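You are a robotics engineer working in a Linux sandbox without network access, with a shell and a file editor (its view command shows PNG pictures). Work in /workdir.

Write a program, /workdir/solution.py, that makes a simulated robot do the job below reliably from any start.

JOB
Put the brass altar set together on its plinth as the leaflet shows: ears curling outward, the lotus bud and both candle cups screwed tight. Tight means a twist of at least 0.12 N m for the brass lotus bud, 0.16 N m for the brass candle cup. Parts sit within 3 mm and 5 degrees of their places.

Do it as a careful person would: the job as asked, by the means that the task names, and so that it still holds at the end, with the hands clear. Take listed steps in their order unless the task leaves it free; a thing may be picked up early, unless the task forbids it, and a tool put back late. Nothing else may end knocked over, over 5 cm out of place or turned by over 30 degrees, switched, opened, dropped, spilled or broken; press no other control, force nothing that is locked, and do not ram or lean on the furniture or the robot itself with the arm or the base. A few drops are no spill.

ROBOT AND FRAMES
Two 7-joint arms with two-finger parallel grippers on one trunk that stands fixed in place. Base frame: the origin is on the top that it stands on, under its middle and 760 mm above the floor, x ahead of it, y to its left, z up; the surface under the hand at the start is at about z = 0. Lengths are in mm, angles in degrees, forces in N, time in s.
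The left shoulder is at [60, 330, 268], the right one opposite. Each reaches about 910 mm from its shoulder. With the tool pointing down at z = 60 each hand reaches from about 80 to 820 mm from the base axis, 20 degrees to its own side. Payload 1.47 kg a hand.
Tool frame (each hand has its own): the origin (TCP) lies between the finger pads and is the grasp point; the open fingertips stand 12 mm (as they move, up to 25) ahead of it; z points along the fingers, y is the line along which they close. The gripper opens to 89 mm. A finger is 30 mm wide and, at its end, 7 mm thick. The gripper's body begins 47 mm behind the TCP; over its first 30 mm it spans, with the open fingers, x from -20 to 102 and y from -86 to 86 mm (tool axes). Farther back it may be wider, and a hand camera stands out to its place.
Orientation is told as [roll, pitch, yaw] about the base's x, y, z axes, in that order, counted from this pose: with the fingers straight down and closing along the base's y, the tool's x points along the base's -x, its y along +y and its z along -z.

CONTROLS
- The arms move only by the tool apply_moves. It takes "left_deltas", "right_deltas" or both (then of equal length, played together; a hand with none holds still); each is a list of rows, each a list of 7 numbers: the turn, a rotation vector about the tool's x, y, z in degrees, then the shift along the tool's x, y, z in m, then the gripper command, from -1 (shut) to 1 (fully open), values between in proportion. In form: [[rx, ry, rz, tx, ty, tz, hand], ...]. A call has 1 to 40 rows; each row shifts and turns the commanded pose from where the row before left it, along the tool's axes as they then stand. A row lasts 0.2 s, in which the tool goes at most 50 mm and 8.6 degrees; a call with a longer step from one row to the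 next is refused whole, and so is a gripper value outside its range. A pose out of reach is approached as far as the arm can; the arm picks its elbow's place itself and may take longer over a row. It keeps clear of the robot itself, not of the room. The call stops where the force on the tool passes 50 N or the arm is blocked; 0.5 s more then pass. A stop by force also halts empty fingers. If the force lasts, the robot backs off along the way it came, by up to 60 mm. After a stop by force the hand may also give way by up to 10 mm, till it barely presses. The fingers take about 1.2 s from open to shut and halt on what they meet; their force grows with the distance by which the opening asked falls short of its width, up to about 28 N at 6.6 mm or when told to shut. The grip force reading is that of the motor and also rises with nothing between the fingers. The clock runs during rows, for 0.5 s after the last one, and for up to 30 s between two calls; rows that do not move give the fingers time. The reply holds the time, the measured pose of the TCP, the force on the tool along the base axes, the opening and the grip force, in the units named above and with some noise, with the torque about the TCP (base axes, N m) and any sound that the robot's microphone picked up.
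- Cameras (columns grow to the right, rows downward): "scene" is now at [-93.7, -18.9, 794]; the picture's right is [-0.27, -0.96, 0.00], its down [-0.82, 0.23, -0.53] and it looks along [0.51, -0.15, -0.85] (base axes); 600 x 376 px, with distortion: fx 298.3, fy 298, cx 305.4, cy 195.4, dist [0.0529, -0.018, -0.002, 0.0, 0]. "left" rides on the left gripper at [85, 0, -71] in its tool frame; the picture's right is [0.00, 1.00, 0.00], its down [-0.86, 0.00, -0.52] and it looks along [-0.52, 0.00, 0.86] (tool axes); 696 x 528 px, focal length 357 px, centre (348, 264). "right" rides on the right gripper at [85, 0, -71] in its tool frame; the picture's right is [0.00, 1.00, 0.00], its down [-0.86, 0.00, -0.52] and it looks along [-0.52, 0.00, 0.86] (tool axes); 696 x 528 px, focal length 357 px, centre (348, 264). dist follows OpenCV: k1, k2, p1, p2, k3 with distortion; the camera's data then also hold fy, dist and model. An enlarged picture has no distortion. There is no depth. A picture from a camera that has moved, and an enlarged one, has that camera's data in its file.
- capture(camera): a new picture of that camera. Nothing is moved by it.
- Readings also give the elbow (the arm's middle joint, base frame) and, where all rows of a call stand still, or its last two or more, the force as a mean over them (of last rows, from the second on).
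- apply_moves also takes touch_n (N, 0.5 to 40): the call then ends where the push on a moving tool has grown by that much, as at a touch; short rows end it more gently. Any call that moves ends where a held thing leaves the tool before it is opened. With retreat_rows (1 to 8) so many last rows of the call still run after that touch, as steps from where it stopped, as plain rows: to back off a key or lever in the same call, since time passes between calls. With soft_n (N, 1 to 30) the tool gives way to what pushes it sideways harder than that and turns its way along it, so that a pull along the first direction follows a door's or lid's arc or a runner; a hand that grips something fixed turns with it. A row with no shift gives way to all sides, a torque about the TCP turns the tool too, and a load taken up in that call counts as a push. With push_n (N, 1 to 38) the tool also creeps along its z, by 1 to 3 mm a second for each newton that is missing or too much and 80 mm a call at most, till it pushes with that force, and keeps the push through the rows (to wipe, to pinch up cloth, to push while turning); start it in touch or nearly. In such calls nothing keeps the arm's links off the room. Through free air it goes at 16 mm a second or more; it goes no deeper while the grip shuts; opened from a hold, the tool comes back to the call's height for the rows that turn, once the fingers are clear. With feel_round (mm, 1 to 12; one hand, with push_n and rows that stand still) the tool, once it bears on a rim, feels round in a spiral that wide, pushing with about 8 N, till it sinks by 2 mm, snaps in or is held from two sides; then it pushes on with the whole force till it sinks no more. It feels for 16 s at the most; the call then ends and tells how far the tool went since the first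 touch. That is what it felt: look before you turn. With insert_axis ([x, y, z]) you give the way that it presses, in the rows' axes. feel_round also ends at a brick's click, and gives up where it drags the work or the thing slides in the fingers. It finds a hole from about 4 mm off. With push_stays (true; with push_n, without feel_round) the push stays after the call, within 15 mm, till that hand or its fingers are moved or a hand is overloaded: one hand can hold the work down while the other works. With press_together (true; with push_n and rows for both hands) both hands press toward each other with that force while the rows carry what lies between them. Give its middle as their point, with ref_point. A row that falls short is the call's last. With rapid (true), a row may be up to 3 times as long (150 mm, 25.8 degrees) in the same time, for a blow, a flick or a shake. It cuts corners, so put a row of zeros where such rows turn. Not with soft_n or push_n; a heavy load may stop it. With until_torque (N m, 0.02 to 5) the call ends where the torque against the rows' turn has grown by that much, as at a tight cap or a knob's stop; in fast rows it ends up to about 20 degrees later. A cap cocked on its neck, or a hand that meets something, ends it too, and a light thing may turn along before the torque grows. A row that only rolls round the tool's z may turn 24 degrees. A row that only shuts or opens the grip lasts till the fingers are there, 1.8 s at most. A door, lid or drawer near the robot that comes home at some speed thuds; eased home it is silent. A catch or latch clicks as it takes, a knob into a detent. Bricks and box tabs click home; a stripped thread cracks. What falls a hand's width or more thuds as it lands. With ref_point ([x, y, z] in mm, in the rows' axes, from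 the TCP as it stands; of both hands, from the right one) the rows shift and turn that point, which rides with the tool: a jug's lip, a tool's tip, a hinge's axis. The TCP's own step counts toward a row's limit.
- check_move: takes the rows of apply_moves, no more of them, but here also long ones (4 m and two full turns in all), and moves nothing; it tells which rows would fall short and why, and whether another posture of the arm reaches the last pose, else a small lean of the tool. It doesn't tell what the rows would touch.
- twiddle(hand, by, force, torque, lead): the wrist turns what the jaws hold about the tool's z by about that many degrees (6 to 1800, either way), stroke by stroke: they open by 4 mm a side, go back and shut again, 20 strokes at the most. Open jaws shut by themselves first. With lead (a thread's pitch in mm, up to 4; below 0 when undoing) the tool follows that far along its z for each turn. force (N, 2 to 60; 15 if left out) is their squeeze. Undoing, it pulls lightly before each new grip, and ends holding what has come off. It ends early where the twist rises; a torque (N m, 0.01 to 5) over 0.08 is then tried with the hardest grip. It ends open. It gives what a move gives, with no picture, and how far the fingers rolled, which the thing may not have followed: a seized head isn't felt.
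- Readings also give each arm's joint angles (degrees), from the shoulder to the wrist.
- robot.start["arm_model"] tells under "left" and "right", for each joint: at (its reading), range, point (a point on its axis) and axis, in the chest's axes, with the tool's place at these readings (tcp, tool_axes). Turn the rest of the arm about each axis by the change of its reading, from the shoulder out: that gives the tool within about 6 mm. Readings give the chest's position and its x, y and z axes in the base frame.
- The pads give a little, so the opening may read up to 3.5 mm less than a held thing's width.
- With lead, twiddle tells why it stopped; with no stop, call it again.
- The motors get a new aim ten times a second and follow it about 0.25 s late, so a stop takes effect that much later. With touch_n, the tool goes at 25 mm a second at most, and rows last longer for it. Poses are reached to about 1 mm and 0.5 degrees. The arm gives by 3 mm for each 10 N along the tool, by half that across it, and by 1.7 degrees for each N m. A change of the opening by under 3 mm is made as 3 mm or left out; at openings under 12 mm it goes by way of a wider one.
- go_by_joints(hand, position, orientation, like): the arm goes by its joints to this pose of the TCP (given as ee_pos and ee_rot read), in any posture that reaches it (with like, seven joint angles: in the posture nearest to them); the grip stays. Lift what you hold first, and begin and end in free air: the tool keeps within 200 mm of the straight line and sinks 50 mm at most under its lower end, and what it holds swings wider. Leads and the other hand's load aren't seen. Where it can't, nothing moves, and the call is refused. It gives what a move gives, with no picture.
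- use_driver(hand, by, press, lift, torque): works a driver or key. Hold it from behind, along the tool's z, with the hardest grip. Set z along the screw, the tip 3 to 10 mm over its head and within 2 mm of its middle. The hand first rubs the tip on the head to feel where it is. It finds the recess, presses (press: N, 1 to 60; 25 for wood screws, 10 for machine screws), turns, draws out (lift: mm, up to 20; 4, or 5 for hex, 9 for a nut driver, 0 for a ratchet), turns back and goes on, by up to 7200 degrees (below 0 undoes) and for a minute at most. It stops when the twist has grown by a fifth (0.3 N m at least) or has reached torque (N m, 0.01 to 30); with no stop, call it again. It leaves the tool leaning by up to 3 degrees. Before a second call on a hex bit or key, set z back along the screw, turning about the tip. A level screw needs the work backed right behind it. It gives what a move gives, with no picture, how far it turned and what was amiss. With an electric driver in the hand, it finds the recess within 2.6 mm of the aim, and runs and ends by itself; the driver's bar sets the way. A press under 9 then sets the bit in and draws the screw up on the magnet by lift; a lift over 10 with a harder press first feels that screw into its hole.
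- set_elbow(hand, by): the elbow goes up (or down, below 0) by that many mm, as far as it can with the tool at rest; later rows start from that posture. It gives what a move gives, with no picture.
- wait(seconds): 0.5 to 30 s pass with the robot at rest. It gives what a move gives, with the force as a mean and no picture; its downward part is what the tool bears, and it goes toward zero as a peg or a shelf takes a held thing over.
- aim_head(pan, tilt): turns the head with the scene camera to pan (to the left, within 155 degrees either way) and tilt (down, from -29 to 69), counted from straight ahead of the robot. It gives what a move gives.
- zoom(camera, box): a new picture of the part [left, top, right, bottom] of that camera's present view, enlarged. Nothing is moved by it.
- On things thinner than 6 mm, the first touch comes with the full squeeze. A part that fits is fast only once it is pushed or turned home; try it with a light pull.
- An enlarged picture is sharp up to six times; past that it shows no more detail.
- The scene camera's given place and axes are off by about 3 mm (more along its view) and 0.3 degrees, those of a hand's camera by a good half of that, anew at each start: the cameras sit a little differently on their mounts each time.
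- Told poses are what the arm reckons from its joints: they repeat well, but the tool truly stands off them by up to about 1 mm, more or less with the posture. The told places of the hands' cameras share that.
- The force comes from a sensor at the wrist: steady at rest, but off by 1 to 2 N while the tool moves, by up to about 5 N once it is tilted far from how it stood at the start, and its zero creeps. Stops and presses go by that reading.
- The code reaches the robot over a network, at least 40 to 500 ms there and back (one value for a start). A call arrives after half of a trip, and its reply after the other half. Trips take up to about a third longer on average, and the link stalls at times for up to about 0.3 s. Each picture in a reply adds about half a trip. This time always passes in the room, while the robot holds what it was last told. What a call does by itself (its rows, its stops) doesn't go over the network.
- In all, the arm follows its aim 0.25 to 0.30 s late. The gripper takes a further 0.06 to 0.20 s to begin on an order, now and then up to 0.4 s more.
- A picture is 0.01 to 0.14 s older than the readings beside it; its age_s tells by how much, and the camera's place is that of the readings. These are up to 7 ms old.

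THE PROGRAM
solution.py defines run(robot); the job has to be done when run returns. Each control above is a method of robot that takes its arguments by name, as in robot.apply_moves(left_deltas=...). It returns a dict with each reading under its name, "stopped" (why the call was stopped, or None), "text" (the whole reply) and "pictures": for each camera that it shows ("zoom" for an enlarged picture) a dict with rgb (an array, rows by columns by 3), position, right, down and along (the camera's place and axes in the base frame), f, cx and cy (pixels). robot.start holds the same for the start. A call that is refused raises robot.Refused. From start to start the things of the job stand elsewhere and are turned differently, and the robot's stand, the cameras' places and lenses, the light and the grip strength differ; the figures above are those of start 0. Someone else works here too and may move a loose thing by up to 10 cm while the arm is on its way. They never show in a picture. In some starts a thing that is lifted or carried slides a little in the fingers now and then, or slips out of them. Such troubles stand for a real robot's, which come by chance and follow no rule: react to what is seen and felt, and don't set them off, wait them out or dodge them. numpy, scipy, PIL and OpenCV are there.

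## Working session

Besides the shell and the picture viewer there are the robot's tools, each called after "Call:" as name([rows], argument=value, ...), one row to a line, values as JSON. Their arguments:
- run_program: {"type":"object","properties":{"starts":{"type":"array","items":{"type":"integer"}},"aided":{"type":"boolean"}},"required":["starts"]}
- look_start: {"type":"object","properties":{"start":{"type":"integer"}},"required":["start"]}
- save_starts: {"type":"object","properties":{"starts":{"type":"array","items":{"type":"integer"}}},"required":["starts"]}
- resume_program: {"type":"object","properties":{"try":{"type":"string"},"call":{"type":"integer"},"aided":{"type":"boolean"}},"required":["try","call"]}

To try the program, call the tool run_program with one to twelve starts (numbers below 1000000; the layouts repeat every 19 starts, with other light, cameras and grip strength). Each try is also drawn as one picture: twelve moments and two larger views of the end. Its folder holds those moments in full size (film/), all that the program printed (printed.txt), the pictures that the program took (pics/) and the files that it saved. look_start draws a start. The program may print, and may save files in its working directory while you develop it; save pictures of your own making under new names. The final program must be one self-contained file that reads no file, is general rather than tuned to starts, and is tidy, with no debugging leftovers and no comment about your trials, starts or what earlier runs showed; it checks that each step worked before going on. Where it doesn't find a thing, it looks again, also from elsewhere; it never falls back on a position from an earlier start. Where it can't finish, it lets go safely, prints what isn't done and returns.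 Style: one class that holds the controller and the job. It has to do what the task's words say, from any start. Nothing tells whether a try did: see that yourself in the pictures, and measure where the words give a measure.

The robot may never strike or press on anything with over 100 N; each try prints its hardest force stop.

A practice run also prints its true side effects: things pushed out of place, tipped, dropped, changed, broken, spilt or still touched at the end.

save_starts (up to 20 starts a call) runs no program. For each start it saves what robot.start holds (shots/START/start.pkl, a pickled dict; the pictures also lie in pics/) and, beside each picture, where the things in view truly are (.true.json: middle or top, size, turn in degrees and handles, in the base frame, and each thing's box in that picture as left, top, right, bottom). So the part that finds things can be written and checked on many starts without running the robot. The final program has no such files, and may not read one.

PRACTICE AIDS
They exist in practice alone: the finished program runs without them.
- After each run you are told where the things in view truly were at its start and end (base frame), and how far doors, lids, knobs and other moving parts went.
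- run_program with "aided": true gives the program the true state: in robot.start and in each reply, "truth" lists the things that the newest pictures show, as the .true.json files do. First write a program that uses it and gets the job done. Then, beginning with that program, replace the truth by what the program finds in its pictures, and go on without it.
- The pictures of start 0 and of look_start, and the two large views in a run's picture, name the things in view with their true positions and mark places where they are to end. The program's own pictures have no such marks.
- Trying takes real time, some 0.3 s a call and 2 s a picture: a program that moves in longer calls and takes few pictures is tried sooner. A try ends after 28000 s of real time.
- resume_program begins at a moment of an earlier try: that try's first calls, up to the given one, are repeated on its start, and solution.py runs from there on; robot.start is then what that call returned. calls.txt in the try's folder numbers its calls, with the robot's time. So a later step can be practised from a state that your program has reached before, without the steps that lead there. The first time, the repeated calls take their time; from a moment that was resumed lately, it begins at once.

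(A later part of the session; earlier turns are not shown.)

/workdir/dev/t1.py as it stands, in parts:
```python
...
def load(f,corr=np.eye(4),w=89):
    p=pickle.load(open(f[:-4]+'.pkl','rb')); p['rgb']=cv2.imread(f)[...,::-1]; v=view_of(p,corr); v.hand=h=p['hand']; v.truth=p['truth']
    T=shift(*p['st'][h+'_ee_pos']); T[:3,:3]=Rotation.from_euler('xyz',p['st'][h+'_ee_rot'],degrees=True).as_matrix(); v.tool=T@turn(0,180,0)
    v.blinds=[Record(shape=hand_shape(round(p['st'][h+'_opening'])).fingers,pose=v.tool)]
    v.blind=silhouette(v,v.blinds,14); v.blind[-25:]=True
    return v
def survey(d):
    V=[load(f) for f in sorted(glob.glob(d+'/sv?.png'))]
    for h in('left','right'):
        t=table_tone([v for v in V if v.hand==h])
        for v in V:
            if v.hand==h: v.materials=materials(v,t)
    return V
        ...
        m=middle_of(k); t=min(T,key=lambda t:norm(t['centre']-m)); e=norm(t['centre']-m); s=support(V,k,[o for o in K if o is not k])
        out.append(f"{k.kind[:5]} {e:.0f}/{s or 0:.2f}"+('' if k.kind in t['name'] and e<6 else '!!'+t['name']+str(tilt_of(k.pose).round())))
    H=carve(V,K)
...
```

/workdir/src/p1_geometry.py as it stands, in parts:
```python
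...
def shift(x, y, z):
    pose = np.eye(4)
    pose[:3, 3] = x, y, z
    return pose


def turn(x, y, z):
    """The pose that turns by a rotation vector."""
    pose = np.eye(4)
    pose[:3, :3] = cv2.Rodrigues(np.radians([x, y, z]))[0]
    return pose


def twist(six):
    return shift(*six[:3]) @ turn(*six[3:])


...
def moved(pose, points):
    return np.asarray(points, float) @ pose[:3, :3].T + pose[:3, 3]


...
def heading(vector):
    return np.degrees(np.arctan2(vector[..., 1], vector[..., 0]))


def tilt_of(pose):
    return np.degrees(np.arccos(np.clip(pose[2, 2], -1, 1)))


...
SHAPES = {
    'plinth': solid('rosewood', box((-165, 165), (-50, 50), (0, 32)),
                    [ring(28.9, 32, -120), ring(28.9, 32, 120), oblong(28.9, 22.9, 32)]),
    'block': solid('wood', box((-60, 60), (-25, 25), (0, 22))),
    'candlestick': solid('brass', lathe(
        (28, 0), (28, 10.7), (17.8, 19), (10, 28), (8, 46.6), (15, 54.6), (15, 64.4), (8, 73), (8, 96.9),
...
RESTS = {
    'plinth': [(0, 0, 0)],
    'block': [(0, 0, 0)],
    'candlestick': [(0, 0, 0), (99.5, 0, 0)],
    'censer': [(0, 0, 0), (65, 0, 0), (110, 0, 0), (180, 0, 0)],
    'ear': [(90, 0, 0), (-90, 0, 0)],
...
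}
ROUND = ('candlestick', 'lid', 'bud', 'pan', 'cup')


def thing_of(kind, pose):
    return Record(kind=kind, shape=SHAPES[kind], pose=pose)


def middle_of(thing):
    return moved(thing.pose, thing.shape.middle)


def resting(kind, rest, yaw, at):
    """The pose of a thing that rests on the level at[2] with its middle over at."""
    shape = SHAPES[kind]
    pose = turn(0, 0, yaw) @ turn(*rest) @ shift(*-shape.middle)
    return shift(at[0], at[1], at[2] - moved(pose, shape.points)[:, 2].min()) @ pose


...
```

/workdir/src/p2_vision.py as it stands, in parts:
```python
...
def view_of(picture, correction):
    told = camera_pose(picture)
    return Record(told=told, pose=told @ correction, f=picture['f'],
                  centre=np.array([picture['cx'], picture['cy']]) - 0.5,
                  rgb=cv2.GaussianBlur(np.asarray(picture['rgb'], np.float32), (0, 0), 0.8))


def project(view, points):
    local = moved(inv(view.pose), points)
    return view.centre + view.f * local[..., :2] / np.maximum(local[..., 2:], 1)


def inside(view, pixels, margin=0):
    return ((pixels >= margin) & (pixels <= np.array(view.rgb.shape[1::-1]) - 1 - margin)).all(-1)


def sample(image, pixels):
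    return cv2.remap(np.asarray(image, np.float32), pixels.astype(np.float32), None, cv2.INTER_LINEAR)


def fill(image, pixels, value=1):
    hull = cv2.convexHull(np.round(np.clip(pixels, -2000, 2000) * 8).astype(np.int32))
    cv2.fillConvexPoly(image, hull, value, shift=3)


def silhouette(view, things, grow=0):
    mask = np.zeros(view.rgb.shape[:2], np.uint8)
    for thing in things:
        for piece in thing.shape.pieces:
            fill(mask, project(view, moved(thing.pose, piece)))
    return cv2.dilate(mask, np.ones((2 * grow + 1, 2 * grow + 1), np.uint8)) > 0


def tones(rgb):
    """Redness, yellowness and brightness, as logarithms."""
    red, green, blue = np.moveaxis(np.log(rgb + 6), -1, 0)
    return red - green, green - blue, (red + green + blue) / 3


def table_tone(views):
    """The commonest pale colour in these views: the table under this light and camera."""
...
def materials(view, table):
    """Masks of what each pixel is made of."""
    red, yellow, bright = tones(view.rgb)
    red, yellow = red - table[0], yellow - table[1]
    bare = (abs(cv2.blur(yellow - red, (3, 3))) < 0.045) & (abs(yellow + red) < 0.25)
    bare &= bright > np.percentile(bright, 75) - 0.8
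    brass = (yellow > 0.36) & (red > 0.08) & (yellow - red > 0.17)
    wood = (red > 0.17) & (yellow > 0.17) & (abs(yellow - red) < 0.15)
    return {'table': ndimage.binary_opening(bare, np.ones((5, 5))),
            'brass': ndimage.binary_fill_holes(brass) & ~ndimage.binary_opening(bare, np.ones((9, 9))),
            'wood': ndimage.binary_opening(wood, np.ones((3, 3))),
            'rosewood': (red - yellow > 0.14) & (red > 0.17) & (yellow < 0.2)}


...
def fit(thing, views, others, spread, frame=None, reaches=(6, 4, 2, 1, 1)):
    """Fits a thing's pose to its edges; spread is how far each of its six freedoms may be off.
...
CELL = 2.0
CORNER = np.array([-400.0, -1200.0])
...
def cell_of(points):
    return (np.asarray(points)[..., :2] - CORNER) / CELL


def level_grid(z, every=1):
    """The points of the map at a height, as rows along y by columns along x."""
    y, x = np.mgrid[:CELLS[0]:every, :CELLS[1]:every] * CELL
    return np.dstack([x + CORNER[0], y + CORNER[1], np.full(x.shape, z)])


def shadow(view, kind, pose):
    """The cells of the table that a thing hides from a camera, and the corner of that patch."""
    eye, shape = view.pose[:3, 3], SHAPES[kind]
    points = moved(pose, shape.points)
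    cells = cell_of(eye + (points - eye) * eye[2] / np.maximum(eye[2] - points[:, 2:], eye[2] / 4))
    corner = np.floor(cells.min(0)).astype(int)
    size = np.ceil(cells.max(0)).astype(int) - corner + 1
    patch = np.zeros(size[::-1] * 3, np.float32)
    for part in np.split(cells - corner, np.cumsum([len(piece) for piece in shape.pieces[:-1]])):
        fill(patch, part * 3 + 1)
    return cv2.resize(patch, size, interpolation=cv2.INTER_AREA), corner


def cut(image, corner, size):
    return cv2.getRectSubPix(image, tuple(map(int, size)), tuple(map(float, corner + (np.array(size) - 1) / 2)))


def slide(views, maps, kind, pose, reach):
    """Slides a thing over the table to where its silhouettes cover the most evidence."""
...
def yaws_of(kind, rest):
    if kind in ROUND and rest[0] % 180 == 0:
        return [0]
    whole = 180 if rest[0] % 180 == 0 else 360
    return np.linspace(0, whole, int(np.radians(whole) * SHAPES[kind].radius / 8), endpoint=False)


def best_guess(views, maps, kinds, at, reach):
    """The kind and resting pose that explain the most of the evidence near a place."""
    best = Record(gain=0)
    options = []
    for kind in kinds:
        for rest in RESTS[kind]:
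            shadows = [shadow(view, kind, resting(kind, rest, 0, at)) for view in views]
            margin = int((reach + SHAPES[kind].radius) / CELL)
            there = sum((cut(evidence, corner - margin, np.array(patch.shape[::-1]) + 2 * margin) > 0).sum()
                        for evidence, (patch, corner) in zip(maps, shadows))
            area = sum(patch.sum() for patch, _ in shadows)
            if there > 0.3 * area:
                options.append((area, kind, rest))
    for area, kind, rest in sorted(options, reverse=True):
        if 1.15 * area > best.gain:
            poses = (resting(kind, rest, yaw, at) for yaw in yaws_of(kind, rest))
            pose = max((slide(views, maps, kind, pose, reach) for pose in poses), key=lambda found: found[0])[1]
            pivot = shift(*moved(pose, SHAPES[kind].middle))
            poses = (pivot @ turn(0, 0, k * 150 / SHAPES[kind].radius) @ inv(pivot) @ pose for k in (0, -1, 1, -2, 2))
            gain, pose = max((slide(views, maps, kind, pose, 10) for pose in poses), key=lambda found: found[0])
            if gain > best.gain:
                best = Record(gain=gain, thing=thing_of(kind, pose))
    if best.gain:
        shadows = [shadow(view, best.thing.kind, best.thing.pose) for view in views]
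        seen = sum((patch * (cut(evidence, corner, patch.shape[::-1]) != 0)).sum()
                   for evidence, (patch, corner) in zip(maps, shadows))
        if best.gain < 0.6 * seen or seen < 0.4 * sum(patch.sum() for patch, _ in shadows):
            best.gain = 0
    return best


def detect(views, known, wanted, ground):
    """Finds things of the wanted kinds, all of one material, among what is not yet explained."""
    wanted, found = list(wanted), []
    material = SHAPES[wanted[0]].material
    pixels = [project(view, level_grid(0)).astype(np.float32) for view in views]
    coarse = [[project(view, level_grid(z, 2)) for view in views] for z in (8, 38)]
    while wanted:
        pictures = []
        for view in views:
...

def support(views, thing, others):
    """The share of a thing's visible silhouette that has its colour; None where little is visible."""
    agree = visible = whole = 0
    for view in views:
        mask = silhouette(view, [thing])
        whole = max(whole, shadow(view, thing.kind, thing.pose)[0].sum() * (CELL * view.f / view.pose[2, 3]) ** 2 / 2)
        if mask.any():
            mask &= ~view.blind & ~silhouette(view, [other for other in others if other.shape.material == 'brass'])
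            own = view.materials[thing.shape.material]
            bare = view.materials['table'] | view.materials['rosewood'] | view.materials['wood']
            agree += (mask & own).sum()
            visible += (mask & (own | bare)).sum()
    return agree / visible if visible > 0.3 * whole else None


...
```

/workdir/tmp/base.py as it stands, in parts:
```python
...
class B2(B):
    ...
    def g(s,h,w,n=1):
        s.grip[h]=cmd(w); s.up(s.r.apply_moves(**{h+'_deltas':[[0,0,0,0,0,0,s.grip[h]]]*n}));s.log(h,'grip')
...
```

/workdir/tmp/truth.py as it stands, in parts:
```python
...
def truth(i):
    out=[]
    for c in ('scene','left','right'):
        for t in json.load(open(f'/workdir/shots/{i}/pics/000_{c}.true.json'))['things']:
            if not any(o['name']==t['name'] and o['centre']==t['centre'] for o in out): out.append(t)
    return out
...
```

View /workdir/tmp/a.png

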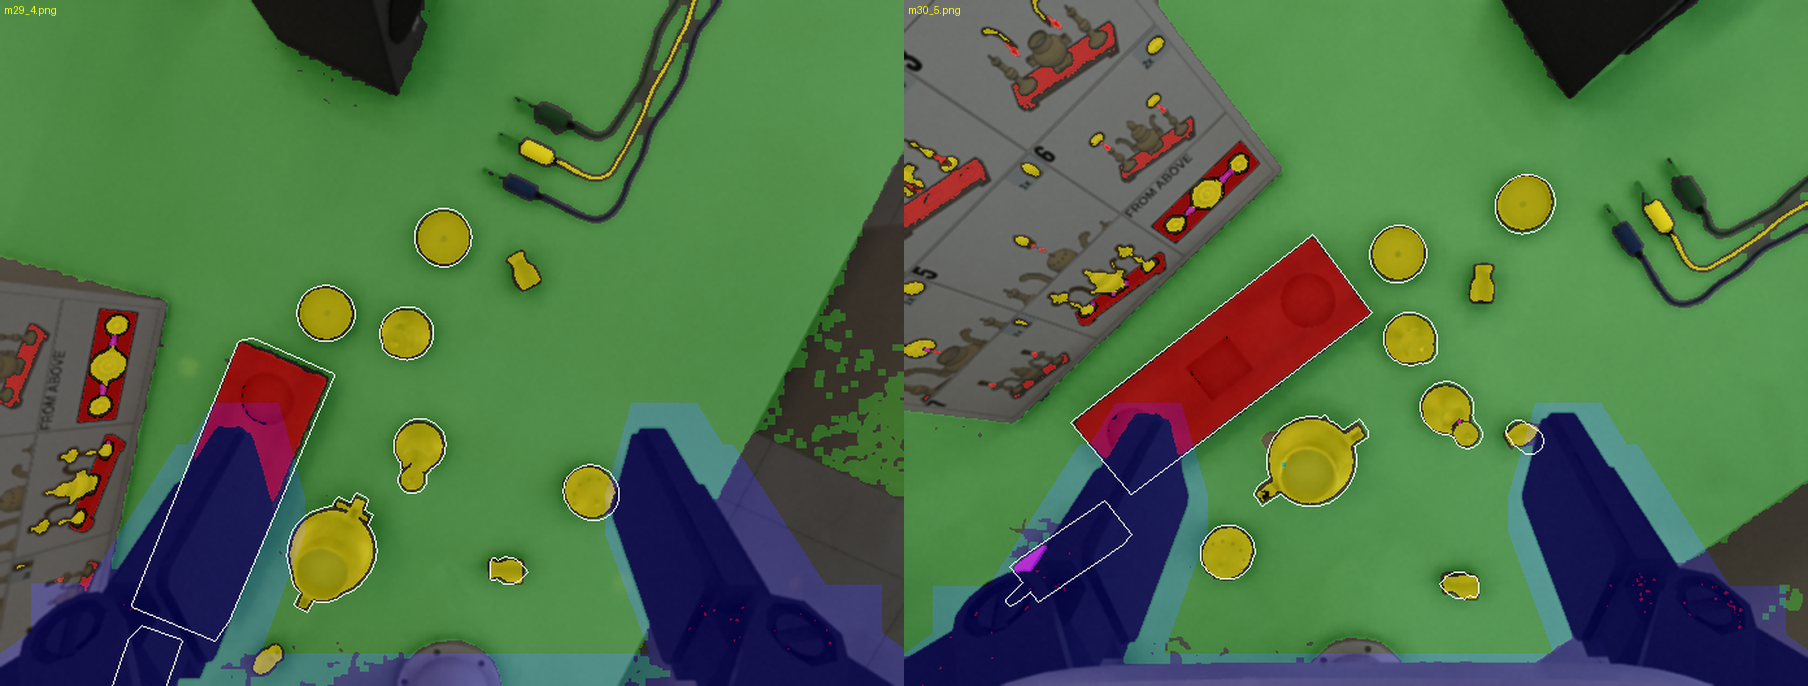

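```bash
cd /workdir/dev && python - <<'E'
s=open('../src/p1_geometry.py').read()
s=s.replace("""ROUND = ('candlestick', 'lid', 'bud', 'pan', 'cup')
""","""ROUND = ('candlestick', 'lid', 'bud', 'pan', 'cup')


def look_alikes(kind):
    \"\"\"The kinds that only a close look tells from this one.\"\"\"
    return next((group for group in (('lid', 'pan'), ('bud', 'cup')) if kind in group), (kind,))
""")
open('../src/p1_geometry.py','w').write(s)
s=open('../src/p2_vision.py').read()
s=s.replace("""    wood = (red > 0.17)""","""    brass |= ndimage.binary_dilation(brass, np.ones((3, 3))) & (yellow > 0.22) & (yellow - red > 0.1)
    wood = (red > 0.17)""")
s=s.replace("""    patch = np.zeros(size[::-1] * 3, np.float32)""","""    patch = np.zeros(size[::-1] * 4, np.uint8)""").replace("fill(patch, part * 3 + 1)","fill(patch, part * 4 + 1.5, 255)")
s=s.replace("return cv2.resize(patch, size, interpolation=cv2.INTER_AREA), corner","return cv2.resize(patch, size, interpolation=cv2.INTER_AREA) / np.float32(255), corner")
a=s.index("def detect("); b=s.index("def support(")
s=s[:a]+'''def evidence_for(view, material, known):
    """Per pixel: above 0 for unexplained material, below 0 for anything else, 0 where nothing is seen."""
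    masks = view.materials
    picture = np.select([masks[material], masks['table'], masks['brass']], [1, -1, 0], -0.8)
    picture[view.blind | silhouette(view, [thing for thing in known if thing.shape.material == material], 3)] = 0
    return picture.astype(np.float32)


def detect(views, known, wanted, ground):
    """Finds the wanted things, all of one material, where the known ones explain nothing."""
    groups, found, tried = [look_alikes(kind) for kind in wanted], [], set()
    pixels = [project(view, level_grid(0)) for view in views]
    levels = [[project(view, level_grid(z, 2)) for view in views] for z in (8, 38)]
    while groups:
        pictures = [evidence_for(view, SHAPES[wanted[0]].material, known + found) for view in views]
        maps = [sample(picture, at) for picture, at in zip(pictures, pixels)]
        spots = False
        for level in levels:
            votes = np.array([sample(picture, at) for picture, at in zip(pictures, level)])
            ayes = (votes > 0.5).sum(0)
            spots = spots | (ayes >= min(2, len(views))) & (ayes > 0.45 * (votes != 0).sum(0)) & (votes.min(0) > -0.95)
        kinds, guesses = sorted(set(sum(groups, ()))), []
        for rows, columns in ndimage.find_objects(ndimage.label(spots)[0]):
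            ends = (columns.start, rows.start), (columns.stop, rows.stop)
            low, high = (np.array(ends) - 0.5) * 2 * CELL + CORNER
            if ends in tried or (high - low).max() < 0.4 * min(SHAPES[kind].radius for kind in kinds):
                continue
            shares = [np.mean(cut(evidence, cell_of(low).round() - 8, (high - low) / CELL + 16) != 0) for evidence in maps]
            use = [i for i in np.argsort(shares)[-5:] if shares[i] > 0.5 * max(shares)]
            at = (low + high) / 2
            guess = best_guess([views[i] for i in use], [maps[i] for i in use], kinds, (*at, ground(at)),
                               (high - low).max() / 2 + 12)
            if guess.gain:
                guesses.append(guess)
            else:
                tried.add(ends)
        fresh = []
        for guess in sorted(guesses, key=lambda g: -g.gain):
            apart = all(norm(middle_of(guess.thing) - middle_of(other)) > other.shape.radius + 25 for other in fresh)
            if apart and look_alikes(guess.thing.kind) in groups:
                groups.remove(look_alikes(guess.thing.kind))
                fresh.append(guess.thing)
        if not fresh:
            break
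        found += fresh
    return found


def resting_spread(thing):
    """How far a resting thing may be off in x, y, z and turned about them."""
    upright = abs(thing.pose[2, 2]) > 0.98
    if upright:
        return 8, 8, 0.2, 0.1, 0.1, 0.01 if thing.kind in ROUND else 6
    return 8, 8, 0.4, 2, 2, 15


def identify(views, guess, others, level):
    """Tells a thing from its look-alikes and finds how it rests, from close views."""
    results = []
    at = (*middle_of(guess)[:2], level)
    for kind in look_alikes(guess.kind):
        for rest in RESTS[kind]:
            if len(look_alikes(kind)) == 1:
                poses = [guess.pose] * (rest == RESTS[kind][0])
            else:
                poses = [resting(kind, rest, yaw, at) for yaw in yaws_of(kind, rest)[::2]]
            for pose in poses:
                trial = thing_of(kind, pose)
                result = fit(trial, views, others, resting_spread(trial), reaches=(9, 7, 5, 3, 2, 1, 1))
                results.append(Record(kind=kind, **vars(result)))
    return max(results, key=lambda result: result.match)


'''+s[b:]
s=s.replace("if best.gain < 0.6 * seen or","if best.gain < 0.55 * seen or")
open('../src/p2_vision.py','w').write(s)
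s=open('t1.py').read().replace("v.blinds,14","v.blinds,8").replace("v.blind[-25:]","v.blind[-30:]")
open('t1.py','w').write(s)
E
python t1.py ../runs/013_* > ../tmp/o1 & python - <<'E'
import sys; sys.path.insert(0,'/workdir/dev')
from t2 import *
D=pickle.load(open('/workdir/dev/dim.pkl','rb')); rng=np.random.default_rng(0)
for f in sorted(glob.glob('/workdir/runs/004_start0/*_55.png')):
    o=f.split('/')[-1].split('_')[0]
    if o[:-1] not in('lid','pan','cup','bud') or o not in D['X']: continue
    p=pickle.load(open(f[:-4]+'.pkl','rb')); p['rgb']=cv2.imread(f)[...,::-1]; v=view_of(p,twist(D['cam'])); v.blinds=[]
    t0=time.time(); r=identify([v],thing_of(o[:-1],resting(o[:-1],(0,0,0),0,(*(D['X'][o][:2]+rng.normal(0,2.5,2)),0))),[],0)
    print(o,r.kind,round(r.match,2),r.count,middle_of(thing_of(r.kind,r.pose))[:2]-D['X'][o][:2],tilt_of(r.pose).round(),heading(r.pose[:,2]).round(),f'{time.time()-t0:.1f}s')
E
wait; cat /workdir/tmp/o1
```

```text
bud0 bud 0.95 199 [-0.12  0.56] 90.0 -64.0 0.4s
bud0 bud 0.95 197 [-0.13  0.5 ] 91.0 -64.0 0.5s
bud0 bud 0.99 163 [0.04 1.19] 90.0 -64.0 0.4s
cup0 cup 0.97 178 [-0.97  1.04] 83.0 -102.0 0.8s
cup0 cup 0.86 195 [ 0.57 -0.74] 83.0 -102.0 0.7s
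cup0 cup 0.91 204 [ 0.5  -0.01] 83.0 -102.0 0.6s
cup1 cup 0.92 193 [-0.02  0.1 ] 83.0 -45.0 0.5s
cup1 cup 0.85 203 [ 0.67 -0.8 ] 83.0 -45.0 0.5s
cup1 cup 0.99 172 [-0.27 -0.26] 83.0 -45.0 0.5s
lid0 lid 0.84 258 [0.92 1.24] 0.0 122.0 1.1s
lid0 lid 0.84 264 [-0.85 -1.34] 0.0 123.0 1.0s
lid0 lid 0.87 263 [0.76 0.45] 0.0 -96.0 1.1s
pan0 pan 0.95 262 [-0.34  0.39] 0.0 -22.0 1.1s
pan0 pan 0.94 262 [ 0.2 -0.2] 0.0 -45.0 1.1s
pan0 pan 0.95 262 [0.62 0.97] 0.0 -136.0 1.1s
29 12 26s plint 1/0.97 block 1/0.95 ear 1/0.59 ear 1/0.65 cense 1/0.97 pan 1/0.97 candl 2/0.94 pan 1/0.98 candl 1/0.94 pan 15/0.98!!censer lid0.0 cup 1/0.94 bud 1/0.97
30 12 27s plint 0/0.98 block 1/0.94 ear 1/0.69 ear 1/0.66 cense 1/0.97 candl 1/0.94 lid 1/0.99 pan 1/0.98 pan 1/0.97 cup 1/0.93 cup 1/0.95 candl 2/0.95
32 12 21s plint 1/0.97 block 1/0.96 ear 1/0.69 ear 2/0.71 cense 1/0.96 candl 2/0.96 pan 2/0.95 lid 1/0.98 pan 1/0.95 candl 1/0.91 cup 0/0.93 cup 1/0.92
34 11 24s plint 1/0.97 block 1/0.97 ear 1/0.68 ear 1/0.68 cense 1/0.98 candl 2/0.96 pan 1/0.97 lid 2/0.98 pan 1/0.96 cup 1/0.97 candl 1/0.94
37 13 18s plint 1/0.91 block 43/0.95!!brass ear0.0 ear 1/0.74 ear 1/0.66 cense 1/0.97 candl 1/0.95 candl 1/0.90 pan 1/0.96 pan 16/0.96!!censer lid0.0 pan 1/0.95 bud 2/0.91 cup 2/0.86 bud 8/0.86!!yellow plug90.0
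39 13 27s plint 1/0.97 block 3/0.97 ear 2/0.69 ear 2/0.76 cense 1/0.97 candl 1/0.94 candl 1/0.93 pan 3/0.96 pan 2/0.96 lid 2/0.99 cup 3/0.94 cup 1/0.90 bud 2/0.98
43 13 21s plint 0/0.98 block 1/0.97 ear 0/0.75 ear 1/0.75 cense 2/0.97 candl 2/0.93 pan 1/0.97 candl 1/0.95 lid 1/0.99 pan 2/0.98 cup 0/0.95 cup 1/0.94 bud 1/0.95
44 11 17s plint 1/0.92 block 1/0.95 ear 0/0.75 ear 2/0.68 cense 2/0.96 pan 1/0.96 candl 1/0.94 pan 16/0.98!!censer lid0.0 pan 1/0.95 candl 2/0.94 cup 1/0.92
```

```bash
cd /workdir/dev && cat > t4.py <<'E'
import t1
from t1 import *
for d in sys.argv[1:]:
    V=survey(d); T=pickle.load(open(d+'/truth.pkl','rb'))
    for t in T:
        if any(k in t['name'] for k in('cup','bud','yellow')):
            out=[]
            for v in V:
                u=project(v,np.array(t['centre'],float)); tt=table_tone([w for w in V if w.hand==v.hand])
                if inside(v,u,12) and not v.blind[int(u[1]),int(u[0])]:
                    sl=np.s_[int(u[1])-12:int(u[1])+12,int(u[0])-12:int(u[0])+12]; m=v.materials['brass'][sl]; r,y,b=tones(v.rgb[sl]); tb=np.median(tones(v.rgb[v.materials['table']])[2])
                    out.append(f"{m.sum()}:"+(f"{np.median(r[m])-tt[0]:.2f},{np.median(y[m])-tt[1]:.2f},{np.median(b[m])-tb:.1f}" if m.any() else ''))
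            print(d[-2:],t['name'][-4:],t['centre'][:2],*out)
E
python t4.py ../runs/013_start{34,37,44}; sed -i 's/        if best.gain < 0.55/        print("G",np.round(at),best.thing.kind,round(best.gain\/seen,2),len(views),round(seen\/sum(patch.sum() for patch, _ in shadows),2))#DBG\n&/' ../src/p2_vision.py; python t1.py ../runs/013_start34; sed -i '/#DBG/d' ../src/p2_vision.py
```

```text
34  bud [332.0, -480.0] 326:0.24,0.66,-0.9 305:0.25,0.67,-0.9
34  cup [233.0, -322.0] 360:0.24,0.59,-0.6 375:0.24,0.51,-0.5 445:0.26,0.67,-0.9 377:0.24,0.62,-0.8 332:0.24,0.58,-0.7 311:0.24,0.54,-0.7
34  cup [600.0, -485.0] 339:0.24,0.61,-0.9 372:0.25,0.65,-1.0 376:0.26,0.67,-1.0 433:0.27,0.72,-1.0 474:0.26,0.71,-1.1
34 plug [577.0, -574.0] 201:0.17,0.83,-0.2 192:0.18,0.82,-0.3 201:0.18,0.83,-0.4 235:0.18,0.84,-0.4
37  bud [485.0, -261.0] 344:0.27,0.68,-0.8 362:0.26,0.64,-0.8 391:0.26,0.64,-0.7 336:0.25,0.62,-0.8 307:0.26,0.64,-0.8 277:0.26,0.62,-0.8
37  cup [407.0, -134.0] 382:0.23,0.57,-0.7 383:0.25,0.66,-0.8 371:0.24,0.63,-0.8 360:0.25,0.63,-0.8
37  cup [245.0, -126.0] 371:0.27,0.67,-0.8 378:0.25,0.68,-0.8 371:0.25,0.62,-0.7 347:0.25,0.63,-0.8 344:0.27,0.63,-0.8
37 plug [107.0, -43.0] 217:0.20,0.79,-0.4 208:0.19,0.76,-0.4 221:0.19,0.77,-0.3
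44  bud [494.0, -192.0] 399:0.26,0.65,-0.8 417:0.26,0.65,-0.8 377:0.26,0.65,-0.8 350:0.26,0.62,-0.8 317:0.25,0.62,-0.8 305:0.24,0.62,-0.8 329:0.25,0.60,-0.8
44  cup [417.0, -280.0] 404:0.28,0.68,-0.9 445:0.27,0.70,-0.8 383:0.26,0.60,-0.8 364:0.26,0.64,-0.8
44  cup [174.0, -133.0] 384:0.25,0.65,-0.8 424:0.25,0.64,-0.8 372:0.24,0.60,-0.7 370:0.25,0.60,-0.8 344:0.25,0.63,-0.8
44 plug [126.0, -35.0] 223:0.18,0.80,-0.3 234:0.18,0.76,-0.4 215:0.18,0.80,-0.3
G [ 326. -142.    0.] plinth 0.85 5 0.81
G [142.  56.   0.] block 0.84 4 0.7
G [ 536. -624.    0.] bud 0.45 4 1.0
G [ 568. -580.    0.] bud 0.45 4 1.0
G [ 600. -484.    0.] cup 0.72 5 1.0
G [ 196. -466.    0.] lid 0.87 4 1.0
G [ 330. -478.    0.] candlestick 0.21 2 1.0
G [ 550. -394.    0.] pan 0.85 5 1.0
G [ 290. -384.    0.] candlestick 0.8 5 0.81
G [ 446. -368.    0.] pan 0.84 3 1.0
G [ 342. -316.    0.] candlestick 0.79 5 0.85
G [ 232. -320.    0.] candlestick 0.36 5 0.96
G [ 160. -170.    0.] censer 0.87 5 0.99
G [ 574. -124.    0.] cup 0.18 5 1.0
G [538. -98.   0.] cup 0.22 5 1.0
G [502. -72.   0.] cup 0.08 5 1.0
G [456. -48.   0.] cup 0.15 5 1.0
G [428. -18.   0.] cup 0.15 5 1.0
G [396.   2.   0.] cup 0.12 5 1.0
G [ 342. -316.    0.] candlestick 0.78 5 0.82
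34 11 23s plint 1/0.97 block 1/0.97 ear 1/0.68 ear 1/0.68 cense 1/0.98 candl 2/0.96 pan 1/0.97 lid 2/0.98 pan 1/0.96 cup 1/0.97 candl 1/0.94
```

```bash
cd /workdir/dev && python - <<'E'
s=open('../src/p2_vision.py').read()
a=s.index("def best_guess("); b=s.index("def evidence_for(")
s=s[:a]+'''def best_guess(views, maps, kinds, at, reach):
    """The kind and resting pose that explain the most of the evidence near a place."""
    options = []
    for kind, rest in ((kind, rest) for kind in kinds for rest in RESTS[kind]):
        shadows = [shadow(view, kind, resting(kind, rest, 0, at)) for view in views]
        margin = int((reach + SHAPES[kind].radius / 2) / CELL)
        there = sum((cut(evidence, corner - margin, np.array(patch.shape[::-1]) + 2 * margin) > 0).sum()
                    for evidence, (patch, corner) in zip(maps, shadows))
        area = sum(patch.sum() for patch, _ in shadows)
        if there > 0.35 * area:
            options.append((area, kind, rest))
    best = Record(gain=0)
    for area, kind, rest in sorted(options, reverse=True):
        if area < best.gain:
            break
        poses = (resting(kind, rest, yaw, at) for yaw in yaws_of(kind, rest))
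        pose = max((slide(views[:3], maps[:3], kind, pose, reach) for pose in poses), key=lambda found: found[0])[1]
        pivot = shift(*moved(pose, SHAPES[kind].middle))
        poses = (pivot @ turn(0, 0, k * 150 / SHAPES[kind].radius) @ inv(pivot) @ pose for k in (0, -1, 1, -2, 2))
        gain, pose = max((slide(views, maps, kind, pose, 10) for pose in poses), key=lambda found: found[0])
        shadows = [shadow(view, kind, pose) for view in views]
        seen = sum((patch * (cut(evidence, corner, patch.shape[::-1]) != 0)).sum()
                   for evidence, (patch, corner) in zip(maps, shadows))
        if gain > max(best.gain, 0.55 * seen) and seen > 0.45 * area:
            best = Record(gain=gain, thing=thing_of(kind, pose))
    return best


'''+s[b:]
s=s.replace("np.argsort(shares)[-5:]","np.argsort(shares)[::-1][:5]")
s=s.replace("""    bare &= bright > np.percentile(bright, 75) - 0.8
    brass = (yellow > 0.36) & (red > 0.08) & (yellow - red > 0.17)
""","""    bare &= bright > np.percentile(bright, 75) - 0.8
    brass = (yellow > 0.36) & (red > 0.26 * yellow) & (yellow - red > 0.17)
""")
open('../src/p2_vision.py','w').write(s)
s=open('t1.py').read()
s=s.replace("""out.append(f"{k.kind[:5]} {e:.0f}/{s or 0:.2f}"+""","""out.append(f"{k.kind[:3]}{e:.0f}"+""")
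open('t1.py','w').write(s)
E
export OMP_NUM_THREADS=1 OPENBLAS_NUM_THREADS=1; python t1.py ../runs/013_* > ../tmp/o1 & python t1.py ../runs/012_*; wait; cat ../tmp/o1
```

```text
19 13 14s pli1 blo1 ear0 ear0 cen2 can2 lid1 pan1 pan1 can2 cup1 bud1 cup2
21 13 14s pli1 blo0 ear1 ear0 cen1 lid2 pan2 pan1 can2 can1 cup2 cup2 bud2
22 13 14s pli1 blo1 ear2 ear1 cen2 can1 can1 pan2 lid1 pan1 bud2 cup2 cup2
23 13 14s pli1 blo1 ear2 ear1 cen2 can1 lid3 can2 pan3 pan2 cup1 bud1 cup3
24 13 12s pli1 blo3 ear3 ear3 cen2 can2 pan1 can2 lid1 pan0 cup1 cup0 bud1
25 13 12s pli1 blo1 ear2 ear1 cen2 can2 pan1 pan1 can2 cup1 bud2 cup1 lid2
26 13 15s pli1 blo3 ear2 ear3 cen2 can2 lid1 pan1 pan2 can2 cup2 bud1 cup1
27 13 15s pli1 blo1 ear1 ear1 cen2 pan16!!censer lid0.0 pan1 pan2 can1 can2 bud2 cup2 cup1
28 13 14s pli1 blo2 ear2 ear2 cen1 pan15!!censer lid0.0 pan2 pan1 can2 can1 bud4!!brass candle cup90.0 bud2 cup1
29 13 15s pli1 blo1 ear1 ear1 cen1 pan1 can2 pan1 can1 pan15!!censer lid0.0 cup2 cup1 bud1
30 13 16s pli0 blo1 ear1 ear1 cen1 can1 lid1 pan1 pan1 cup1 cup1 bud2 can2
32 13 14s pli1 blo1 ear1 ear2 cen1 can2 pan2 lid1 pan1 can1 cup0 cup1 bud1
34 13 16s pli1 blo1 ear1 ear1 cen1 can2 pan1 lid2 pan1 cup1 cup1 bud1 can1
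37 13 12s pli1 blo43!!brass ear0.0 ear1 ear1 cen1 can1 can1 pan1 pan16!!censer lid0.0 pan1 cup1 bud2 cup2
39 13 16s pli1 blo3 ear2 ear2 cen1 can1 can1 pan3 pan2 lid2 cup3 cup1 bud2
43 13 14s pli0 blo1 ear0 ear1 cen2 can2 pan1 can1 lid1 pan2 cup2 cup1 bud1
44 13 13s pli1 blo1 ear2 ear1 cen2 pan1 can1 pan16!!censer lid0.0 pan1 can2 cup1 cup1 bud3
```

```bash
cd /workdir; ls; ls src dev tmp runs | head -150; cat src/p1_geometry.py
```

```text
dev
pics
runs
shots
solution.py
src
start0
tmp
dev:
col.py
col2.py
dim.pkl
fitdim.py
r2.py
r3.py
rect.py
t1.py
t2.py
t3.py
t4.py
vis0.py

runs:
003_start0
004_start0
005_start0
006_start0
007_start0
008_start0
009_start0
010_start0
011_start0
012_start19
012_start21
012_start22
012_start23
012_start24
012_start25
012_start26
012_start27
012_start28
013_start29
013_start30
013_start32
013_start34
013_start37
013_start39
013_start43
013_start44
014_start0

src:
p1_geometry.py
p2_vision.py

tmp:
a.png
b.png
base.py
leaf.png
m0.png
m1.png
m19_4.png
m19_5.png
m2.png
m21_4.png
m21_5.png
m22_4.png
m22_5.png
m23_4.png
m23_5.png
m24_4.png
m24_5.png
m25_4.png
m25_5.png
m26_4.png
m26_5.png
m27_4.png
m27_5.png
m28_4.png
m28_5.png
m29_4.png
m29_5.png
m30_4.png
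m30_5.png
m32_4.png
m32_5.png
m34_4.png
m34_5.png
m37_4.png
m37_5.png
m39_4.png
m39_5.png
m43_4.png
m43_5.png
m44_4.png
m44_5.png
mont.py
o1
o_bud0_-50_55.png
o_bud0_-90_25.png
o_bud0_0_88.png
o_bud0_120_25.png
o_bud0_130_55.png
o_bud0_40_55.png
o_candlestick0_-50_55.png
o_candlestick0_-90_25.png
o_candlestick0_0_88.png
o_candlestick0_130_55.png
o_candlestick0_40_55.png
o_censer0_-50_55.png
o_censer0_0_88.png
o_censer0_120_25.png
o_censer0_130_55.png
o_censer0_40_55.png
o_cup0_-50_55.png
o_cup0_-90_25.png
o_cup0_0_88.png
o_cup0_120_25.png
o_cup0_130_55.png
o_cup0_40_55.png
o_cup1_-50_55.png
o_cup1_-90_25.png
o_cup1_0_88.png
o_cup1_130_55.png
o_cup1_40_55.png
o_lid0_-50_55.png
o_lid0_-90_25.png
o_lid0_0_88.png
o_lid0_130_55.png
o_lid0_40_55.png
o_pan0_-50_55.png
o_pan0_-90_25.png
o_pan0_0_88.png
o_pan0_120_25.png
o_pan0_130_55.png
o_pan0_40_55.png
truth.py
"""Puts the brass altar set together on its plinth, in the order of the leaflet.

Every thing is modelled as a union of convex pieces. The hand cameras find the things by
their silhouettes and measure them by their edges. Lengths are in mm, angles in degrees,
forces in N; poses are 4 x 4 matrices in the base frame.
"""
from functools import lru_cache
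from itertools import product
from types import SimpleNamespace as Record

import cv2
import numpy as np
from numpy.linalg import inv, norm
from scipy import ndimage
from scipy.spatial import ConvexHull
from scipy.spatial.transform import Rotation


# ---------------------------------------------------------------- poses

def shift(x, y, z):
    pose = np.eye(4)
    pose[:3, 3] = x, y, z
    return pose


def turn(x, y, z):
    """The pose that turns by a rotation vector."""
    pose = np.eye(4)
    pose[:3, :3] = cv2.Rodrigues(np.radians([x, y, z]))[0]
    return pose


def twist(six):
    return shift(*six[:3]) @ turn(*six[3:])


def turn_of(pose):
    return Rotation.from_matrix(pose[..., :3, :3]).as_rotvec(degrees=True)


def moved(pose, points):
    return np.asarray(points, float) @ pose[:3, :3].T + pose[:3, 3]


def raised(pose, by):
    return shift(0, 0, by) @ pose


def unit(vectors):
    return vectors / np.maximum(norm(vectors, axis=-1, keepdims=True), 1e-9)


def heading(vector):
    return np.degrees(np.arctan2(vector[..., 1], vector[..., 0]))


def tilt_of(pose):
    return np.degrees(np.arccos(np.clip(pose[2, 2], -1, 1)))


def tool_pose(at, yaw, lean=0):
    """Fingers down, the camera looking toward yaw; a lean points the fingers that way too."""
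    return shift(*at) @ turn(0, 0, yaw) @ turn(0, 180 - lean, 0)


# ---------------------------------------------------------------- shapes

def ring(radius, z, x=0):
    angle = np.linspace(0, 2 * np.pi, 40, endpoint=False)
    return np.c_[x + radius * np.cos(angle), radius * np.sin(angle), np.full(len(angle), z)]


def oblong(half_x, half_y, z, x=0):
    return np.array([(x + a * half_x, b * half_y, z) for a, b in ((1, 1), (-1, 1), (-1, -1), (1, -1))], float)


def lathe(*profile):
    return [np.vstack([ring(*a), ring(*b)]) for a, b in zip(profile, profile[1:]) if b[1] > a[1]]


def box(x, y, z):
    return [np.array(list(product(x, y, z)), float)]


def plate(half, *outline):
    return [np.array([(x, y, z) for x, z in outline for y in (-half, half)], float)]


def solid(material, pieces, rims=()):
    """A union of convex pieces; rims are the edges of dark hollows in its upper faces."""
    planes = [np.unique(ConvexHull(piece).equations.round(5), axis=0) for piece in pieces]
    points = np.vstack(pieces)
    middle = (points.min(0) + points.max(0)) / 2
    return Record(material=material, pieces=pieces, rims=rims, points=points, middle=middle,
                  radius=norm(points - middle, axis=1).max(), planes=np.vstack(planes),
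                  first_planes=np.cumsum([0] + [len(p) for p in planes[:-1]]))


SHAPES = {
    'plinth': solid('rosewood', box((-165, 165), (-50, 50), (0, 32)),
                    [ring(28.9, 32, -120), ring(28.9, 32, 120), oblong(28.9, 22.9, 32)]),
    'block': solid('wood', box((-60, 60), (-25, 25), (0, 22))),
    'candlestick': solid('brass', lathe(
        (28, 0), (28, 10.7), (17.8, 19), (10, 28), (8, 46.6), (15, 54.6), (15, 64.4), (8, 73), (8, 96.9),
        (12, 101.7), (12, 105.8), (2.9, 105.8), (2.9, 122.8))),
    'censer': solid('brass', lathe(
        (19, 10), (17, 17), (31, 30), (42.3, 40.3), (46, 50.6), (43.55, 62.9), (29.2, 76.1), (29.25, 92.7))
        + box((-28.1, 28.1), (-22.1, 22.1), (0, 10)) + box((-64.9, 64.9), (-6.75, 6.75), (45.3, 64.9)),
        [oblong(5.6, 3.6, 64.9, -56.6), oblong(5.6, 3.6, 64.9, 56.6)]),
    'ear': solid('brass', plate(3, (-4, 0), (4, 0), (5, 1), (5, 16), (-5, 16), (-5, 1))
                 + plate(3, (-6.9, 16), (6.9, 16), (6.9, 46.5), (-4.6, 53))
                 + plate(3, (-4.6, 53), (6.9, 46.5), (16, 61.8), (8.5, 72.7))
                 + plate(3, (8.5, 72.7), (16, 61.8), (27.5, 63), (29.3, 68.5), (28.5, 72), (21, 76.2), (17, 76.2))),
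    'lid': solid('brass', lathe(
        (25.4, 0), (25.4, 7), (29.15, 7), (29.15, 15.3), (27.4, 21.3), (19.7, 28.5), (10, 32.8), (2.9, 34),
        (2.8, 44.5))),
    'bud': solid('brass', lathe((10, 0), (9.9, 3), (8.5, 6), (12.45, 12.9), (12.45, 23.1), (7.9, 32.2), (1, 39.1))),
    'pan': solid('brass', lathe((14, 0), (29.15, 5.1), (29.15, 15.1))),
    'cup': solid('brass', lathe((11, 0), (11, 4), (8, 8.2), (9, 15.1), (13, 20), (13, 40.1))),
}

# The turns in which a thing can lie at rest on a level top.
RESTS = {
    'plinth': [(0, 0, 0)],
    'block': [(0, 0, 0)],
    'candlestick': [(0, 0, 0), (99.5, 0, 0)],
    'censer': [(0, 0, 0), (65, 0, 0), (110, 0, 0), (180, 0, 0)],
    'ear': [(90, 0, 0), (-90, 0, 0)],
    'lid': [(0, 0, 0), (137, 0, 0)],
    'bud': [(0, 0, 0), (90, 0, 0)],
    'pan': [(0, 0, 0), (180, 0, 0)],
    'cup': [(0, 0, 0), (83, 0, 0), (180, 0, 0)],
}
ROUND = ('candlestick', 'lid', 'bud', 'pan', 'cup')


def look_alikes(kind):
    """The kinds that only a close look tells from this one."""
    return next((group for group in (('lid', 'pan'), ('bud', 'cup')) if kind in group), (kind,))


def thing_of(kind, pose):
    return Record(kind=kind, shape=SHAPES[kind], pose=pose)


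def middle_of(thing):
    return moved(thing.pose, thing.shape.middle)


def resting(kind, rest, yaw, at):
    """The pose of a thing that rests on the level at[2] with its middle over at."""
    shape = SHAPES[kind]
    pose = turn(0, 0, yaw) @ turn(*rest) @ shift(*-shape.middle)
    return shift(at[0], at[1], at[2] - moved(pose, shape.points)[:, 2].min()) @ pose


def fingertip(opening):
    """How far the fingertips stand ahead of the TCP; they swing on links."""
    return np.sqrt(55 ** 2 - (opening / 2 - 9) ** 2) - 29.5


@lru_cache(maxsize=None)
def hand_shape(opening):
    """The gripper with its camera, in the tool frame."""
    half, tip = opening / 2, fingertip(opening)
    elbow_y, elbow_z = np.interp(opening, (0, 25, 89), (54, 65, 87)), np.interp(opening, (0, 25, 89), (-39, -43, -66))
    link = [(x, y, z) for x in (-8, 8) for y, z in (
        (half + 16, tip - 42), (half + 12, tip - 53), (elbow_y, elbow_z + 2), (elbow_y - 8, elbow_z - 14))]
    strut = [(x, y, z) for x in (-15, 15) for y, z in ((half + 5, tip - 42), (half + 18, tip - 42), (13, -76), (27, -76))]
    finger = (box((-16, 16), (half, half + 6.5), (tip - 42, tip - 1))
              + box((-9, 9), (half + 6, half + 14), (tip - 46, tip - 7)) + [np.array(link), np.array(strut)])
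    body = (box((-26, 26), (-52, 52), (-100, -47)) + box((-38, 38), (-50, 50), (-185, -100))
            + box((-56, -26), (-18, 18), (-120, -81)) + box((38, 80), (-6, 6), (-125, -88))
            + box((74, 109), (-14, 14), (-98, -64)))
    fingers = finger + [piece * (1, -1, 1) for piece in finger]
    return Record(fingers=solid('hand', fingers), skin=np.vstack([skin_of(piece) for piece in fingers + body]))


def skin_of(piece, spacing=7):
    """Points along the lines between the corners of a convex piece."""
    lines = [np.linspace(a, b, int(norm(a - b) / spacing) + 2) for i, a in enumerate(piece) for b in piece[:i]]
    points = np.vstack([piece] + lines)
    first = np.unique((points / spacing).round(), axis=0, return_index=True)[1]
    return np.vstack([piece, points[first]])


def first_hit(thing, eye, points):
    """Where the rays from eye through points first meet a thing: 1 at the point, inf for a miss."""
    local = inv(thing.pose)
    eye, shape = moved(local, eye), thing.shape
    rays = moved(local, points) - eye
    hits = np.full(len(rays), np.inf)
    near = norm(np.cross(unit(rays), shape.middle - eye), axis=1) < shape.radius
    if near.any():
        slope = rays[near] @ shape.planes[:, :3].T + 1e-12
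        at = -(shape.planes[:, :3] @ eye + shape.planes[:, 3]) / slope
        enter = np.maximum.reduceat(np.where(slope < 0, at, 0), shape.first_planes, axis=1)
        leave = np.minimum.reduceat(np.where(slope > 0, at, np.inf), shape.first_planes, axis=1)
        hits[near] = np.where(enter < leave, enter, np.inf).min(1)
    return hits
```

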